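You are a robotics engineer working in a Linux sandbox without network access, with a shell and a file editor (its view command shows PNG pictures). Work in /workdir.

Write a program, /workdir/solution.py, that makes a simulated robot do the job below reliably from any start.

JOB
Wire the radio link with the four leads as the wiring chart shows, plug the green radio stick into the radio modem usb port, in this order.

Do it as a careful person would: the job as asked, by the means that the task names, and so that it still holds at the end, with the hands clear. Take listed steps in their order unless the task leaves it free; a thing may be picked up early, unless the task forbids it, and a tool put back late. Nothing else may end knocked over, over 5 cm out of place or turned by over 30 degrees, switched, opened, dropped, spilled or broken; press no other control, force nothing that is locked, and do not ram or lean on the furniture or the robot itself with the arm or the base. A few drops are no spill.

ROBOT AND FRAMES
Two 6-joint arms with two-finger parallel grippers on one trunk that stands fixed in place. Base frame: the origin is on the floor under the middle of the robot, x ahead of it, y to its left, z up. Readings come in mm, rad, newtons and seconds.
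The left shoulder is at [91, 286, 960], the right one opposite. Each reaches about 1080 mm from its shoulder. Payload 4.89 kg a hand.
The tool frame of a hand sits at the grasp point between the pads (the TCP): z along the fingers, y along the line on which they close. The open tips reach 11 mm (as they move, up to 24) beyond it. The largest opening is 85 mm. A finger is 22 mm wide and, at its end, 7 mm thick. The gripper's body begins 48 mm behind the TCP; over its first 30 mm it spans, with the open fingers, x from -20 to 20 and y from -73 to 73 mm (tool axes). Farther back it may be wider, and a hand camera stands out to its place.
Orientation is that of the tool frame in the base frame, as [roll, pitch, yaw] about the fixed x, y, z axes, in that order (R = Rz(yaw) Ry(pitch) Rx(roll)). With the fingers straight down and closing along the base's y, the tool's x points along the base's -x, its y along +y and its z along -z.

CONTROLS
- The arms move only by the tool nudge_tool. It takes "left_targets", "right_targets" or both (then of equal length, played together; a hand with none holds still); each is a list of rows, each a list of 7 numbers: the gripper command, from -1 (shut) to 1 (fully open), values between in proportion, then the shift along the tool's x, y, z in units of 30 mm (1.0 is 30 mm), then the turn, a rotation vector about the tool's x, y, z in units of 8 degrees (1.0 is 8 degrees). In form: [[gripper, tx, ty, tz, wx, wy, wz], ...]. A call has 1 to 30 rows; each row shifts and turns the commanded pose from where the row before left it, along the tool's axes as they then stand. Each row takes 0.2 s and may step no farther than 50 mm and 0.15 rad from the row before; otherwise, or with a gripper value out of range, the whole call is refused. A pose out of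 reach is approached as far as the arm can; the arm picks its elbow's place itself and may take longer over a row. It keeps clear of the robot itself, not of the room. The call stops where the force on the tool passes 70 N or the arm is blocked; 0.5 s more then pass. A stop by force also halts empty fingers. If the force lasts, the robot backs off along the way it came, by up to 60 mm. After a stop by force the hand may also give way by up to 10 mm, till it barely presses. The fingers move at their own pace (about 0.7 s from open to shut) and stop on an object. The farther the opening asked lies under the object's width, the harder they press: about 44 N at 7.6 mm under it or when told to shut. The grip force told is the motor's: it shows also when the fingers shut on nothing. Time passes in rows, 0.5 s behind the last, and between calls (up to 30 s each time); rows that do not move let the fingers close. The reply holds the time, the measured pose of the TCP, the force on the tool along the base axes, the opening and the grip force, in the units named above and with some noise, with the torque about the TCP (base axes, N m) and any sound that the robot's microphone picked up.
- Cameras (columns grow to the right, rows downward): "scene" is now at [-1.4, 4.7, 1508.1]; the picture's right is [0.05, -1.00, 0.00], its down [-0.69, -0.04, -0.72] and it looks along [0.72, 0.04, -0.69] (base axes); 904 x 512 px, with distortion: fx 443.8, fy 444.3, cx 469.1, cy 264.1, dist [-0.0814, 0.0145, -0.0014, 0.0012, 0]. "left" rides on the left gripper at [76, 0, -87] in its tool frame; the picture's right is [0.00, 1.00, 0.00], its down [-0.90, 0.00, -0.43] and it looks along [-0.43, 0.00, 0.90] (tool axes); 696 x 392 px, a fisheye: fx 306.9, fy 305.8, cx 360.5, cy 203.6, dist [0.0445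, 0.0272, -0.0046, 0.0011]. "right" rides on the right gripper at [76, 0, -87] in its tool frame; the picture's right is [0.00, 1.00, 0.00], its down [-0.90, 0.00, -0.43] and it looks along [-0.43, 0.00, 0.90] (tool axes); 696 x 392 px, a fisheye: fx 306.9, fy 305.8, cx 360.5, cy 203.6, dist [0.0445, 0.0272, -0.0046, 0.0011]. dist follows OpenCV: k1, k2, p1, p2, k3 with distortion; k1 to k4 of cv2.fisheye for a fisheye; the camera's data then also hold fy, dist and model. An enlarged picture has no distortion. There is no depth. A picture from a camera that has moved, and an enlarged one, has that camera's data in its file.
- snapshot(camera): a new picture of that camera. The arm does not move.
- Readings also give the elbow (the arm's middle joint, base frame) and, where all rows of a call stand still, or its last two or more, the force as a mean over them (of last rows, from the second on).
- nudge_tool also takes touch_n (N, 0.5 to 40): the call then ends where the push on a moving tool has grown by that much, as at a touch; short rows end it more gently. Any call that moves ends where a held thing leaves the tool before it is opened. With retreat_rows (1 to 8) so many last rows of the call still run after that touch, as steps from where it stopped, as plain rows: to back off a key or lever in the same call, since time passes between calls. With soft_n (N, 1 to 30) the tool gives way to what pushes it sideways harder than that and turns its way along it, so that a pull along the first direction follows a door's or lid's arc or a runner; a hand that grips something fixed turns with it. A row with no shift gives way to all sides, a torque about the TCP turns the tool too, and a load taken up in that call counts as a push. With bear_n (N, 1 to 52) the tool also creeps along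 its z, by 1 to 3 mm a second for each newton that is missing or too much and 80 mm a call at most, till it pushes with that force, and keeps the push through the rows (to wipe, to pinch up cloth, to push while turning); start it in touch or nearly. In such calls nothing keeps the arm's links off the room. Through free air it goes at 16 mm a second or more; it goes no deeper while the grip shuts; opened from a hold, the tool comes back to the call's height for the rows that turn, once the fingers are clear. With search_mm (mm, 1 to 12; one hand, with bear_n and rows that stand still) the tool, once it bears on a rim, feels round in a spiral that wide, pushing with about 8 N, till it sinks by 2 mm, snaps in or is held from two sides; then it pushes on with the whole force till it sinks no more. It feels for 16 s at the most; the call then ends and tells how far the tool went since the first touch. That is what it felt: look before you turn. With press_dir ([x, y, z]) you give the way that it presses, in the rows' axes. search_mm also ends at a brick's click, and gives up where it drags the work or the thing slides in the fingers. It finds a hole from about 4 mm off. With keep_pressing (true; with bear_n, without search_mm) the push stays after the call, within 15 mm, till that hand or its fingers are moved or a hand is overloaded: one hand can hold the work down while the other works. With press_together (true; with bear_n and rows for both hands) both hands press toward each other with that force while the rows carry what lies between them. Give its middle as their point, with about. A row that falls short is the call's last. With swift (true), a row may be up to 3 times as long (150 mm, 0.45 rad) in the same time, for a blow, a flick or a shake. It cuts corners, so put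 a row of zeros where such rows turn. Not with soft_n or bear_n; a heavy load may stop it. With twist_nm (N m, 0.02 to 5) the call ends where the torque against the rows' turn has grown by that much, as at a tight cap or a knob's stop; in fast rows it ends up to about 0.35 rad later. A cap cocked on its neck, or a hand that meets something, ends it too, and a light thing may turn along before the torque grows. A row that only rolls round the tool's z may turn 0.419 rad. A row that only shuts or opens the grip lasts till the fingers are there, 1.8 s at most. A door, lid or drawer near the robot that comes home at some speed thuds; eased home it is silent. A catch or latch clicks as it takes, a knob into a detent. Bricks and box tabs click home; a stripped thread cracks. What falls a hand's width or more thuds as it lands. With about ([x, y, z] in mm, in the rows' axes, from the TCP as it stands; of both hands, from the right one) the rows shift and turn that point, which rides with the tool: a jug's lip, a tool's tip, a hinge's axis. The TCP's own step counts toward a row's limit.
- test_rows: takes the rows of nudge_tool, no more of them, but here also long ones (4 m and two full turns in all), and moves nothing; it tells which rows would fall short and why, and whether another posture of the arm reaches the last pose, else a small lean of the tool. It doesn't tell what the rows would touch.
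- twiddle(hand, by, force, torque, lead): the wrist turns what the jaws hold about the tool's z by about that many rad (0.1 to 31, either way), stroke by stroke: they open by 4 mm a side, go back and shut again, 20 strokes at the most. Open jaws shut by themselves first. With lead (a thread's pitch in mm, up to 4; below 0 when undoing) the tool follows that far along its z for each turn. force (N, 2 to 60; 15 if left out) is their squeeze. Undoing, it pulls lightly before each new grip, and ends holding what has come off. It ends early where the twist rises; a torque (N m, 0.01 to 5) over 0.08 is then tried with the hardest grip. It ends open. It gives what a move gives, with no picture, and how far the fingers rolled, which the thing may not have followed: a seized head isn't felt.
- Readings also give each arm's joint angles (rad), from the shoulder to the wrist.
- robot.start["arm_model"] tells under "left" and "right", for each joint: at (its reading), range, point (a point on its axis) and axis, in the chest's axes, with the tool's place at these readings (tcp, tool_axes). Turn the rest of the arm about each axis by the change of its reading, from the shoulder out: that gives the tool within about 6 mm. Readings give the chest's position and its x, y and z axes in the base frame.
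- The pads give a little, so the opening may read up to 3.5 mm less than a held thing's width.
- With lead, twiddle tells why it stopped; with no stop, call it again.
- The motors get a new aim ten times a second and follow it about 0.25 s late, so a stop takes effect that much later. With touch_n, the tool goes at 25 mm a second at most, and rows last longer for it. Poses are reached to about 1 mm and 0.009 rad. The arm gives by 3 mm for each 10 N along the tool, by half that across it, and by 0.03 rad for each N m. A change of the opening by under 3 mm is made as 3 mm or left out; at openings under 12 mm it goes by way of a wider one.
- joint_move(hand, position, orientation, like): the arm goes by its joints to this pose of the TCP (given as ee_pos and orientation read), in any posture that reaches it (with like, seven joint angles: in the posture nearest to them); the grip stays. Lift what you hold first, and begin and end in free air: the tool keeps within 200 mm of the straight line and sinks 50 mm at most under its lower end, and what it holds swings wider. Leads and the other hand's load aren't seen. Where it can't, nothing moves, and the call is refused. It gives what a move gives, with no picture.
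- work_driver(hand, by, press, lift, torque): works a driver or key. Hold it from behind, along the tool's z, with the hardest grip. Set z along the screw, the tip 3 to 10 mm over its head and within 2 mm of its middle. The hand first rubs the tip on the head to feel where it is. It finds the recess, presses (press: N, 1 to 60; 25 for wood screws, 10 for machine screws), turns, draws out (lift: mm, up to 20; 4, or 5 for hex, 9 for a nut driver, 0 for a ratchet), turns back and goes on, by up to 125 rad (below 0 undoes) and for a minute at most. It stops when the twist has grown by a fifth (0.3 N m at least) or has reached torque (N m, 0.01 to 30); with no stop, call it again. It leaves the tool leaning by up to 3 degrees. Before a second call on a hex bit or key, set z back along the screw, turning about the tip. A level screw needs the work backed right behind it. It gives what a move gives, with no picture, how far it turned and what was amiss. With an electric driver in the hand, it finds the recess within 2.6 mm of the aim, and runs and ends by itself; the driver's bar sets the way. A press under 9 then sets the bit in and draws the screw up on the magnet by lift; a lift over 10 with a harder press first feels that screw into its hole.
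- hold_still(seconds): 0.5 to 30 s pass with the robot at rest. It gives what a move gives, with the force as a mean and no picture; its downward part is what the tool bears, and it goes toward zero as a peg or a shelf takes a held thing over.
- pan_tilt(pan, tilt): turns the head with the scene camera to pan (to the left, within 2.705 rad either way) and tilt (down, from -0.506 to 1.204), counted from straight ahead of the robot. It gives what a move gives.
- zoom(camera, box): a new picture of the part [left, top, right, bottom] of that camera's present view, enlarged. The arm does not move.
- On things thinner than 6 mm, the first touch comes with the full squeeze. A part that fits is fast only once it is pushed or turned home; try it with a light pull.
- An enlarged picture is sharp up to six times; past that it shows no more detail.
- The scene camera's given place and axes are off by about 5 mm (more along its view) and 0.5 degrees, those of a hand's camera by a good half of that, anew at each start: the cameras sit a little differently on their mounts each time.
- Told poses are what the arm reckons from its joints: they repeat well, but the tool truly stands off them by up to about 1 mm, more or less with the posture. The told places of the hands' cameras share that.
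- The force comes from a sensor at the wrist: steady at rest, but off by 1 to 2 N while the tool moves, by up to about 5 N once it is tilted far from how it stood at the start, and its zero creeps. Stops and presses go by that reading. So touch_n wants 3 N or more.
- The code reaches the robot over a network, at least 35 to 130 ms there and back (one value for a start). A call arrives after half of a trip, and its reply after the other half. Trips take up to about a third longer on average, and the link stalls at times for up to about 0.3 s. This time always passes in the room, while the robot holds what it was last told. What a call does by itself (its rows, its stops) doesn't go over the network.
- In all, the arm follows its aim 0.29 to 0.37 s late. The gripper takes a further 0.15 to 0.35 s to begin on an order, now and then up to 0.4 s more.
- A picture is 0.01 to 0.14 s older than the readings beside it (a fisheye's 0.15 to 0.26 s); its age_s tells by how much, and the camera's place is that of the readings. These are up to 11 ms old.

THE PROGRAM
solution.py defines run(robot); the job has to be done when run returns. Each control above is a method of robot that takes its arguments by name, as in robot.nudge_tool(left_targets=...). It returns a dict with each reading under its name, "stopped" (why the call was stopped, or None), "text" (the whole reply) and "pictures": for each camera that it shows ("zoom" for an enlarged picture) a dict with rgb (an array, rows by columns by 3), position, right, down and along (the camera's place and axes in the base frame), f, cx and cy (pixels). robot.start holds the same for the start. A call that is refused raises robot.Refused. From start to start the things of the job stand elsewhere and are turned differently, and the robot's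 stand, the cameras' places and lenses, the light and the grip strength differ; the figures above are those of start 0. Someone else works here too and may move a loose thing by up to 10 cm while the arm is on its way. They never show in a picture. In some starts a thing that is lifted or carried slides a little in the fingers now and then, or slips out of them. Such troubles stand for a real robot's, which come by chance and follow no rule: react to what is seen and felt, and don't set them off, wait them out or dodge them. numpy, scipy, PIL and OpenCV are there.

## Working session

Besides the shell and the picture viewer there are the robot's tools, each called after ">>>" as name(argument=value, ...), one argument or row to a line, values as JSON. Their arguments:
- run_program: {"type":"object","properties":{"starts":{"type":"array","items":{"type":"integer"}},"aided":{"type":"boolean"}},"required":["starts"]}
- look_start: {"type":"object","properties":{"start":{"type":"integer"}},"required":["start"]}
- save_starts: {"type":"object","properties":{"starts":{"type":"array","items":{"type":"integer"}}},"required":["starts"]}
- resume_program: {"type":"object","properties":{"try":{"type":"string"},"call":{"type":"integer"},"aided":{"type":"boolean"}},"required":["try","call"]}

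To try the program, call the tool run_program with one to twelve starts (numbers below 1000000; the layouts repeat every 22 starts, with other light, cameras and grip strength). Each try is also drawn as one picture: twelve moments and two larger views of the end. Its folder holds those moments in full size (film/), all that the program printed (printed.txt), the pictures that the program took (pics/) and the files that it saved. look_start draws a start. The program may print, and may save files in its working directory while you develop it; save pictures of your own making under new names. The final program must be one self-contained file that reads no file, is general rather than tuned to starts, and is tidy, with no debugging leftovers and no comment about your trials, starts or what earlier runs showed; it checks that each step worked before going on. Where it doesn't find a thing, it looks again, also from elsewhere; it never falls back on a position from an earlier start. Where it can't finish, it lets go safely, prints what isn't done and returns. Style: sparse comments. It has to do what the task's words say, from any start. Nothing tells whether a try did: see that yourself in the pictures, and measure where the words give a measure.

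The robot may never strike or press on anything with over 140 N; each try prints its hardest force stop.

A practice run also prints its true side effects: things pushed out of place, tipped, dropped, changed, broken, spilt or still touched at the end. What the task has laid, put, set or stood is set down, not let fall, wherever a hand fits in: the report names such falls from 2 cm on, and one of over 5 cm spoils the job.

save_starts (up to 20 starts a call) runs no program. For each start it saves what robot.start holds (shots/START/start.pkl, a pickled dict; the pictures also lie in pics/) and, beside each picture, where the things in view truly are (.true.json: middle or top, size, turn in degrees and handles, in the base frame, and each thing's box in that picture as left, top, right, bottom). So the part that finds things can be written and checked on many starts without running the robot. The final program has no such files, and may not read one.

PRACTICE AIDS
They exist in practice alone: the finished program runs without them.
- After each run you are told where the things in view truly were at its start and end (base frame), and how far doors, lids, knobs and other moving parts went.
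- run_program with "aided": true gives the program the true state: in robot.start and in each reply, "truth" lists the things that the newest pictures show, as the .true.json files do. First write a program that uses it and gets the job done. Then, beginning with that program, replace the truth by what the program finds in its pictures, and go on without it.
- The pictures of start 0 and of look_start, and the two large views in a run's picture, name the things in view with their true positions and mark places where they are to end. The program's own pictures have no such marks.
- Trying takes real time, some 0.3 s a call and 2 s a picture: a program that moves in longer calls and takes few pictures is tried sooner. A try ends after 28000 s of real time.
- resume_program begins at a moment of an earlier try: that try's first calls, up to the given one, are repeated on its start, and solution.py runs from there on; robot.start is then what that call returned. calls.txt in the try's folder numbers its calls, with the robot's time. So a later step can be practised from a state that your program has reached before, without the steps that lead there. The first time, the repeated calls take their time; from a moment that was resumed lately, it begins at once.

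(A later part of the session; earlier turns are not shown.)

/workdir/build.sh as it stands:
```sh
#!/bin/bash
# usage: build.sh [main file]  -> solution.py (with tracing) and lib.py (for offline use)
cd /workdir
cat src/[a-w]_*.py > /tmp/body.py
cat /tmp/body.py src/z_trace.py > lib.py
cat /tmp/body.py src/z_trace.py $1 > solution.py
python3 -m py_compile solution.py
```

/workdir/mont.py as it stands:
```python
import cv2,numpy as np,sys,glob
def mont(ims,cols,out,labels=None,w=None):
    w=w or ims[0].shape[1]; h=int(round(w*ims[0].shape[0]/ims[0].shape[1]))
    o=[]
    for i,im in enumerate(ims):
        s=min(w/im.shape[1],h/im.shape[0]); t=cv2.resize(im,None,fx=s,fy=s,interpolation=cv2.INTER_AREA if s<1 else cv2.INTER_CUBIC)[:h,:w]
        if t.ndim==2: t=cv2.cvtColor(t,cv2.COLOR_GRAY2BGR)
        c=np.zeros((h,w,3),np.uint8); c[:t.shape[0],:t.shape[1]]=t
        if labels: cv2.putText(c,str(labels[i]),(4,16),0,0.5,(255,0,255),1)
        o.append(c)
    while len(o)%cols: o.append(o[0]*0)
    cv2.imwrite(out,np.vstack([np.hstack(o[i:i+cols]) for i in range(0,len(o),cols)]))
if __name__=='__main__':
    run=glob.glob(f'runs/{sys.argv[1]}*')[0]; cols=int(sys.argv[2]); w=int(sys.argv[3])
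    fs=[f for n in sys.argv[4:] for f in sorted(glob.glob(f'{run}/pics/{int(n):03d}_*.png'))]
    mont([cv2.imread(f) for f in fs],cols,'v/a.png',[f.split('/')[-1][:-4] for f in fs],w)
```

```bash
cd /workdir && cat src/f_cell.py src/g_skills.py src/z_trace.py src/x_script.py
```

```text
SURVEY = {  # the port row's y, the hand's heading and its lean in degrees
    "left": ((300, 0, 10), (230, 35, 40), (200, -35, 40), (60, -20, 15), (60, 0, 45)),
    "right": ((-150, 0, 10), (-120, -35, 40), (-60, 35, 40), (40, 20, 15), (40, 0, 45)),
}


class Cell:
    """The robot at its bench. Poses are in the bench frame unless they come from an arm."""

    def __init__(self, robot):
        self.robot = robot
        self.arms = {side: Arm(robot, side) for side in ("left", "right")}
        self.pictures = dict(robot.start["pictures"])
        self.mounts = {camera: np.zeros(6) for camera in self.pictures}
        self.offsets = {side: finger_offset(View(self.pictures[side]), arm.pose) for side, arm in self.arms.items()}
        self.sightings, self.homes, self.bench = [], {}, None

    def where(self, arm):
        return self.bench.inv() * arm.pose

    def reach(self, arm, tool):
        """Millimetres to spare when the arm holds its hand there."""
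        spare, _, links = arm.posture(self.bench * tool)
        twist = abs(arm.twist(self.bench * tool))
        return min(spare, 90 - self.bench.inv()(links)[:, 0].max(), (2.9 - twist) * 100)

    def move(self, arm, *tools, **options):
        arm.move(*(self.bench * tool for tool in tools), **options)

    def travel(self, arm, goal):
        """Takes the empty hand to goal over everything that is on the bench, with the other one at home."""
        for other in self.arms.values():
            if other is not arm:
                self.go_home(other)
        self.hop(arm, goal)

    def hop(self, arm, goal):
        start, points = self.where(arm), hand_points(round(arm.opening))
        turn = rotvec(start.R.T @ goal.R)
        floor = min(start.p[2], goal.p[2], 70) if np.linalg.norm(goal.p - start.p) < 120 else 90
        for height in (floor, 130, 170, 240):
            a, b = (Pose([*p.p[:2], max(p.p[2], height)], p.R) for p in (start, goal))
            way = [Pose(a.p + (b.p - a.p) * t, a.R @ rot(turn * t)) for t in np.linspace(0, 1, 25)]
            room = [clearance(p(points)) for p in way]
            if min(room) >= min(15, room[0] - 1, room[-1] - 1):
                break
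        self.move(arm, a, b, goal)

    def go_home(self, arm):
        if np.linalg.norm(arm.pose.p - self.homes[arm.side].p) > 10:
            self.hop(arm, self.bench.inv() * self.homes[arm.side])

    def find_home(self, arm):
        """A place for the hand that leaves the bench in the scene camera's view and the arm off the wall."""
        for azimuth in np.radians(np.arange(30, -41, -5)) * (1 if arm.side == "left" else -1):
            home = Pose(arm.base + 370 * unit(azimuth) + arm.offset * unit(azimuth + np.pi / 2) + 170 * UP,
                        tool_axes(azimuth, 0))
            if self.bench.inv()(arm.posture(home)[2])[:, 0].max() < 70:
                break
        return home

    def look(self, camera, points=None):
        """A new picture, enlarged to just show the points if there are any."""
        if points is None:
            self.pictures[camera] = self.robot.snapshot(camera=camera)["pictures"][camera]
            return View(self.pictures[camera], self.mounts[camera])
        whole = View(self.pictures[camera], self.mounts[camera])
        if camera in self.arms:
            whole.pose = (self.arms[camera].pose * CAMERA).varied(self.mounts[camera])
        pixels, size = whole.project(self.bench(points)), whole.rgb.shape[1::-1]
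        low = np.clip(pixels.min(0), 0, np.subtract(size, 40))
        high = np.clip(pixels.max(0), low + 39, np.subtract(size, 1))
        reply = self.robot.zoom(camera=camera, box=[int(v) for v in (*low, *high)])
        keep(reply)
        return View(reply["pictures"]["zoom"], self.mounts[camera])

    def note_ports(self, camera, view):
        """Improves the bench's place and the camera's mount by the ports in the view."""
        names = [name for name, (point, _, _) in PORTS.items()
                 if camera == "scene" or np.linalg.norm(self.bench(point) - view.pose.p) < 330]
        known = any(camera == sighting[0] for sighting in self.sightings)
        pixels = find_ports(view, self.bench, 8 if known else 26, names) if names else {}
        trace("ports", camera, len(pixels))
        if len(pixels) >= 2:
            self.sightings.append((camera, view, pixels))
            self.bench, mounts, _ = fit_bench(self.bench, self.sightings, self.offsets)
            self.mounts.update(mounts)

    def scene_views(self):
        for arm in self.arms.values():
            self.go_home(arm)
        return [self.look("scene", corners((BENCH_FRONT - 30, y, 0), (20, y + 320, PORT_HEIGHT + 15)))
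                for y in np.linspace(BENCH_RIGHT - 10, BENCH_LEFT - 310, 3)]

    def overview(self):
        plan = Plan((BENCH_FRONT - 80, BENCH_RIGHT - 40), (BENCH_BACK, BENCH_LEFT + 25))
        for view in sorted(self.scene_views(), key=lambda view: view.focal[0]):
            plan.add(view, self.bench, colour_maps(view, self.bench), np.zeros(view.rgb.shape[:2], np.uint8))
        show(plan, self)
        return plan

    def survey(self):
        """Finds the bench and adjusts all three cameras on its ports."""
        self.bench = locate_bench(View(self.pictures["scene"]))
        for pan, tilt in ((0.15, 0.8), (0.6, 0.8), (-0.3, 0.8)):
            if self.bench is None:
                self.robot.pan_tilt(pan=pan, tilt=tilt)
                self.bench = locate_bench(self.look("scene"))
        if self.bench is None:
            raise Trouble("the devices of the radio link were not found")
        self.homes = {side: self.find_home(arm) for side, arm in self.arms.items()}
        for side, arm in self.arms.items():
            arm.move(self.homes[side])
        self.note_ports("scene", self.look("scene"))
        for view in self.scene_views():
            self.note_ports("scene", view)
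        for side, arm in self.arms.items():
            for y, heading, lean in SURVEY[side]:
                axes = tool_axes(*np.radians([heading, lean]))
                tool = Pose([0, y, PORT_HEIGHT] - axes @ (CAMERA.p + 220 * CAMERA.R[:, 2]), axes)
                if self.reach(arm, tool) > 15:
                    self.travel(arm, tool)
                    self.note_ports(side, self.look(side))
            if sum(side == sighting[0] for sighting in self.sightings) < 2:
                raise Trouble(f"the {side} hand's camera did not see the ports")
        trace("bench", self.bench.p, np.degrees(self.bench.heading), *[np.r_[m[:3], m[3:] * 1000] for m in self.mounts.values()])


OPEN, HOVER = 38.0, 45.0
ON_BENCH = (9, 9, 2, 0.15, 0.08, 0.35)  # how far a fit may go from its start: mm along x, y, z and rad about them
IN_HAND = (6, 0.7, 4, 0.03, 0.2, 0.04)
IN_PORT = (6, 3, 3, 0.05, 0.05, 0.05)


def grip_pose(colour, plug, lean, over=1.2):
    """The tool's pose for holding a plug that lies there, the fingertips so far over the bench."""
    c, s, tip = np.cos(lean), np.sin(lean), tip_length(20)
    back = max(tip * s + 11 * c - SHAPES[colour].half[0] + 5, 18 * s)
    return Pose([*(plug.p - back * unit(plug.heading))[:2], tip * c + 11 * s + over], tool_axes(plug.heading, lean))


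def seat(colour, port):
    return Pose(PORTS[port][0] - [SHAPES[colour].half[0], 0, 0])


class Hand:
    """What one arm does with a plug."""

    def __init__(self, cell, arm):
        self.cell, self.arm = cell, arm
        self.colour = self.grip = None

    @property
    def tool(self):
        return self.cell.where(self.arm)

    @property
    def plug(self):
        return self.tool * self.grip

    def close_up(self, colour, guess):
        view = self.cell.look(self.arm.side, guess(corners((-45, -32, -7), (42, 32, 8))))
        return view, hand_mask(view, self.arm.gap)

    def fit(self, sight, colour, guess, spread, shifts):
        """The best fit from several starts, in the bench frame, or None."""
        bench, best = self.cell.bench, (None, 0.0)
        for shift in shifts:
            found = fit_plug(sight[0], colour, bench * guess.varied(np.array(shift, float)), spread, sight[1])
            best = max(best, found, key=lambda f: f[1])
            if best[1] > 0.93:
                break
        trace("fit", colour, best[1], best[0] and (guess.inv() * bench.inv() * best[0]).p,
              best[0] and np.degrees(rotvec((guess.inv() * bench.inv() * best[0]).R)))
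        return bench.inv() * best[0] if best[1] > 0.7 else None

    def spot(self, colour, guess):
        """The plug that lies at or near guess, seen from where the hand is."""
        starts = [(0, y, 0, 0, 0, turn) for turn in (0, np.pi) for y in (0, 10, -10)]
        plug = self.fit(self.close_up(colour, guess), colour, guess, ON_BENCH, starts)
        if plug is None:
            raise Trouble(f"the {colour} plug is not where it was seen")
        return plug

    def guarded(self, *tools, force=8.0, step=20.0):
        """Moves slowly and ends at a touch; tells whether the way was free."""
        self.arm.follow([self.cell.bench * tool for tool in tools], step, touch_n=force)
        return np.linalg.norm(self.tool.p - tools[-1].p) < 3

    def pick(self, colour, guess, lean):
        cell, arm = self.cell, self.arm
        arm.opening = OPEN
        for _ in range(3):
            cell.travel(arm, grip_pose(colour, guess, lean).shifted(UP * HOVER))
            plug = self.spot(colour, guess)
            near = np.linalg.norm(plug.p - guess.p) < 15 and abs(wrap(plug.heading - guess.heading)) < 0.3
            guess = plug
            if near:
                break
        tool = grip_pose(colour, plug, lean)
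        cell.move(arm, tool.shifted(UP * 22), exact=True)
        if not self.guarded(tool, force=5):
            cell.move(arm, tool.shifted(UP * HOVER))
            raise Trouble(f"something is in the fingers' way at the {colour} plug")
        width = 2 * SHAPES[colour].half[1]
        arm.fingers(width + 6)
        arm.fingers(width + 1.5)
        trace("staged", arm.gap, arm.squeeze)
        if arm.squeeze < 2.5:
            arm.fingers(0)
        trace("shut", arm.gap, arm.squeeze)
        if arm.opening > 0 or abs(arm.gap - width) > 1.6:
            self.let_go()
            raise Trouble(f"the fingers did not close cleanly on the {colour} plug")
        self.colour, self.grip = colour, self.square(self.tool.inv() * plug)

    @staticmethod
    def square(grip):
        """The same place in the hand, but centred between the pads and flat against them."""
        return Pose(grip.p * [1, 0, 1], rot([0, np.arctan2(-grip.R[2, 0], grip.R[0, 0]), 0]))

    def carry(self, *plugs):
        if not self.guarded(*(plug * self.grip.inv() for plug in plugs), force=10):
            raise Trouble(f"the {self.colour} lead is caught")

    def check_hold(self):
        starts = [(x, 0, 0, 0, pitch, 0) for pitch in (0, 0.3, -0.3) for x in (0, 7, -7)]
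        plug = self.fit(self.close_up(self.colour, self.plug), self.colour, self.plug, IN_HAND, starts)
        if plug is None:
            raise Trouble(f"the {self.colour} plug is no longer properly in the hand")
        return self.square(self.tool.inv() * plug)

    def let_go(self):
        self.arm.fingers(2 * SHAPES[self.colour or "green"].half[1] + 11)
        self.colour = self.grip = None
        self.cell.move(self.arm, self.tool.shifted(UP * HOVER), step=15)

    def lay_down(self):
        tool = self.tool
        self.guarded(tool.shifted(UP * (SHAPES[self.colour].half[2] - self.plug.p[2])), force=4)
        self.let_go()

    def insert(self, port):
        colour, arm = self.colour, self.arm
        home, nose = seat(colour, port), SHAPES[colour].tip - SHAPES[colour].half[0]
        self.check_hold()
        self.carry(home.shifted([-nose - 5, 0, 0]))
        self.cell.move(arm, home.shifted([-nose - 2, 0, 0]) * self.grip.inv(), step=10, exact=True)
        arm.call([STILL] * 3, bear_n=25, press_dir=list(self.grip.R[:, 0]), search_mm=4)
        trace(arm.reply["text"].replace("\n", " | ")[:0], [l for l in arm.reply["text"].split("\n") if "went" in l])
        trace("seated", self.plug.p - home.p)
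        self.check_hold()
        self.let_go()
        self.fit(self.close_up(colour, home), colour, home, IN_PORT, [(0,) * 6])


import os as _os
_LOG = [None]
def _fmt(a):
    if isinstance(a, (float, np.floating)): return f"{a:.2f}"
    if isinstance(a, np.ndarray): return "[" + " ".join(f"{v:.1f}" for v in a.ravel()) + "]"
    return str(a)
def trace(*a):
    line = " ".join(map(_fmt, a))
    if _os.environ.get("OFFLINE"):
        if _os.environ["OFFLINE"] == "1": print(line)
        return
    if _LOG[0] is None: _LOG[0] = open("log.txt", "w")
    print(line, file=_LOG[0], flush=True)
_TRUTH = []
def keep(reply):
    _TRUTH[:] = reply.get("truth") or []
def true_plugs(cell, colour):
    out = []
    for t in _TRUTH:
        if t["name"].startswith(colour) and ("plug" in t["name"] or "stick" in t["name"]) and "yaw" in t:
            sh = SHAPES[colour]; h = np.radians(t["yaw"] + 90)
            out.append(cell.bench.inv() * Pose.level(np.array(t["centre"]) - unit(h) * (sh.tip + sh.end) / 2, h))
    return out
_N = [0]
def show(plan, cell):
    if _os.environ.get("OFFLINE"): return
    import pickle
    _N[0] += 1
    im = np.zeros(plan.seen.shape + (3,), np.uint8)
    for view in plan.views:
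        v, ok = view.sample(cell.bench(plan.points + UP * 4)); im[ok] = v[ok]
    cv2.imwrite(f"over{_N[0]:02d}.jpg", im[::-1, ::-1, ::-1][140:])
    pickle.dump((cell.bench.p, cell.bench.heading, cell.mounts, getattr(cell, "plugged", None)), open(f"over{_N[0]:02d}.pkl", "wb"))
    trace("overview", _N[0])


def at(a, s, heading, h=40):
    return Pose.level([a, s, h], np.radians(heading))

def run(robot):
    cell = Cell(robot)
    cell.survey()
    hands = [Hand(cell, a) for a in cell.arms.values()]
    def do(colour, which, way, port=None):
        plan = cell.overview()
        found = [p for f, p in plan.find(colour, 4) if f > 0.5 and p.p[0] < (-20 if colour != "green" else 200) or f > 0.6]
        found = [p for p in found if not any(c == colour and abs(p.p[1] - PORTS[q][0][1]) < 25 and p.p[0] > -35 for q, c in done.items())][:2]
        trace("==", colour, which, port, *[np.r_[p.p[:2], np.degrees(p.heading)] for p in found])
        plug = max(found, key=lambda p: p.p[1] * which)
        way = way(plug) + ([seat(colour, port).shifted([-60, 0, 0])] if port else [])
        best = None
        for hand in hands:
            for lean in np.radians((16, 24, 32)):
                g = grip_pose(colour, plug, lean); grip = g.inv() * plug
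                m = min(cell.reach(hand.arm, t) for t in [g, g.shifted(UP * 45)] + [w * grip.inv() for w in way + ([seat(colour, port)] if port else [])])
                m = min(m, 25) - lean
                if best is None or m > best[0]: best = m, hand, lean
        m, hand, lean = best
        trace("arm", hand.arm.side, m, np.degrees(lean))
        if m < 0: raise Trouble("reach")
        hand.pick(colour, plug, lean)
        hand.carry(hand.plug.shifted(UP * 32.5), *way)
        if port:
            hand.insert(port); done[port] = colour
        else:
            hand.lay_down()
    done = {}
    try:
        do("red", -1, lambda p: [at(-190, p.p[1] - 30, -30), at(-245, p.p[1] - 130, -75), at(-250, -80, -80)])
        do("blue", -1, lambda p: [at(-160, p.p[1] - 30, -30), at(-200, p.p[1] - 130, -75), at(-205, 50, -80)])
        do("black", 1, lambda p: [at(-100, p.p[1] + 40, 20), at(-100, 320, 40)], "24V")
        do("black", -1, lambda p: [at(-120, 230, -20)], "DC")
        do("yellow", 1, lambda p: [at(-100, p.p[1] + 40, 20), at(-100, 50, 20)])
        do("yellow", 1, lambda p: [at(-100, 170, 20)], "LAN")
        do("yellow", -1, lambda p: [at(-120, 50, -20)], "2")
        do("blue", -1, lambda p: [at(-170, -40, -40)], "NET")
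        do("blue", 1, lambda p: [at(-190, 70, 40), at(-140, 42, 0)], "3")
        do("red", -1, lambda p: [at(-190, -170, -30)], "IN")
        do("red", 1, lambda p: [at(-220, -60, 40), at(-160, -113, 0)], "TRIG")
        do("green", 1, lambda p: [at(-120, p.p[1], 0), at(-200, 400, 0), at(-200, 227, 0)], "USB")
    except Trouble as e:
        print("trouble", e)
    cell.overview()
```

```bash
cd /workdir && cat t_lay.py ov.py t_over.py && ls v runs runs/009_start7 | head -100
```

```text
import os; os.environ['OFFLINE']='0'
from lib import *
import pickle,json
from mont import mont
ims=[]; B={}
for k in range(22):
    st=pickle.load(open(f'shots/{k}/start.pkl','rb'))
    v=View(st['pictures']['scene']); b=locate_bench(v); B[k]=(b.p,b.heading,v.pose.p,v.pose.R)
    im,_=v.sample(b(grid(np.arange(160,-380,-1.5),np.arange(560,-370,-1.5),4)))
    ims.append(im[...,::-1].copy())
pickle.dump(B,open('benches.pkl','wb'))
mont(ims[:12],3,'v/a.png',list(range(12)),620); mont(ims[12:],3,'v/b.png',list(range(12,22)),620)
import sys,glob,cv2
from mont import mont
run=glob.glob(f'runs/{sys.argv[1]}*')[0]
fs=sorted(glob.glob(run+'/over*.jpg'))
if len(sys.argv)>2: fs=[f for f in fs if int(f[-6:-4]) in map(int,sys.argv[2:])]
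n=len(fs); cols=2 if n<=4 else 3 if n<=12 else 4
mont([cv2.imread(f) for f in fs],cols,'v/a.png',[f[-6:-4] for f in fs],{2:800,3:600,4:470}[cols])
from t_fit import *
from t_find import draw
from t_ba import calib
import json
sets=[]
for k in (7,9,13,20):
    bench,mounts,e,S,data=calib(f'runs/006_start{k}/survey.pkl'); sets.append((k,bench,[View(data[j][1],mounts['scene']) for j in (1,2)]))
for k in (3,8):
    b,data=loadrun(f'runs/007_start{k}/close.pkl'); sets.append((k,b,[d['view'] for d in data[:2]]))
ims=[]
for k,b,views in sets:
    T=json.load(open(f'shots/{k}/pics/000_scene.true.json'))['things']
    plan=Plan((-380,-380),(200,560))
    for v in views: plan.add(v,b,colour_maps(v,b),np.zeros(v.rgb.shape[:2],np.uint8))
    found={c:plan.find(c,5) for c in SHAPES}
    for c in SHAPES:
        o=[]
        for f,p in found[c]:
            v=max(views,key=lambda v:-abs(v.project(b(p.p))-np.array(v.rgb.shape[1::-1])/2)[0])
            q,sh=fit_plug(v,c,b*p,[7,7,1,0.05,0.05,0.35],np.zeros(v.rgb.shape[:2],np.uint8))
            best=(99,99)
            for t in T:
                if t['name'].startswith(c) and 'yaw' in t and 'cloth' not in t['name']:
                    h=np.radians(t['yaw']+90); tp=np.array(t['centre'])-unit(h)*(SHAPES[c].tip+SHAPES[c].end)/2
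                    best=min(best,(round(np.linalg.norm(tp-q.p)),round(np.degrees(wrap(q.heading-h)))))
            o.append(f'{f:.2f}/{sh:.2f}{best}')
        print(k,c,*o)
    ims.append(draw(plan,found))
mont(ims,2,'v/a.png',w=800)
runs:
003_start7
004_start7
005_start7
006_start13
006_start20
006_start7
006_start9
007_start13
007_start3
007_start8
007_start9
008_start13
009_start2
009_start7

runs/009_start7:
calls.txt
film
film.png
log.txt
over01.jpg
over01.pkl
over02.jpg
over02.pkl
over03.jpg
over03.pkl
over04.jpg
over04.pkl
over05.jpg
over05.pkl
over06.jpg
over06.pkl
over07.jpg
over07.pkl
over08.jpg
over08.pkl
over09.jpg
over09.pkl
over10.jpg
over10.pkl
pics
printed.txt
solution.py

v:
a.png
b.png
sc0.png
sc1.png
sc2.png
sc3.png
```

View /workdir/start0/pics/000_scene.png

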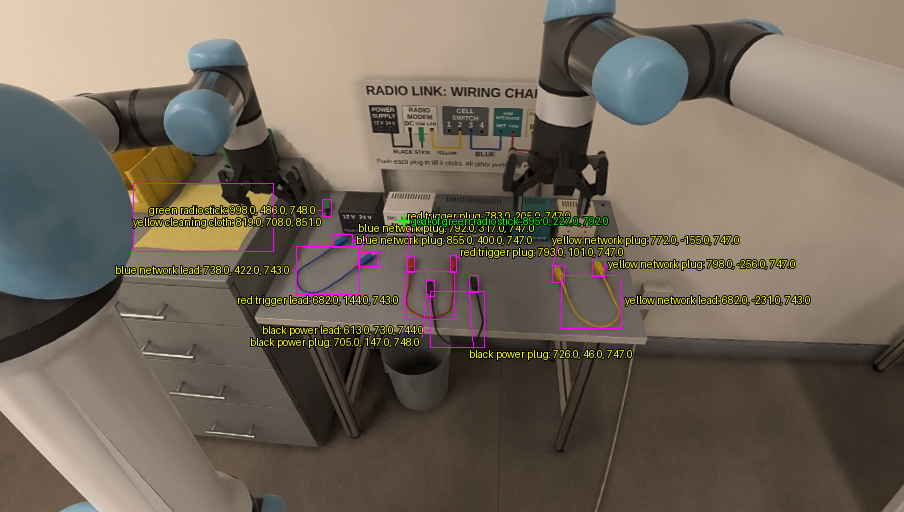

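```bash
cd /workdir && ./build.sh src/x_script.py && time python3 t_lay.py && cp v/a.png v/lay1.png && cp v/b.png v/lay2.png && python3 ov.py 009_start7 && cp v/a.png v/r7.png && python3 ov.py 009_start2 && cp v/a.png v/r2.png
```

```text
real	1m55.050s
user	1m38.952s
sys	0m5.722s
```

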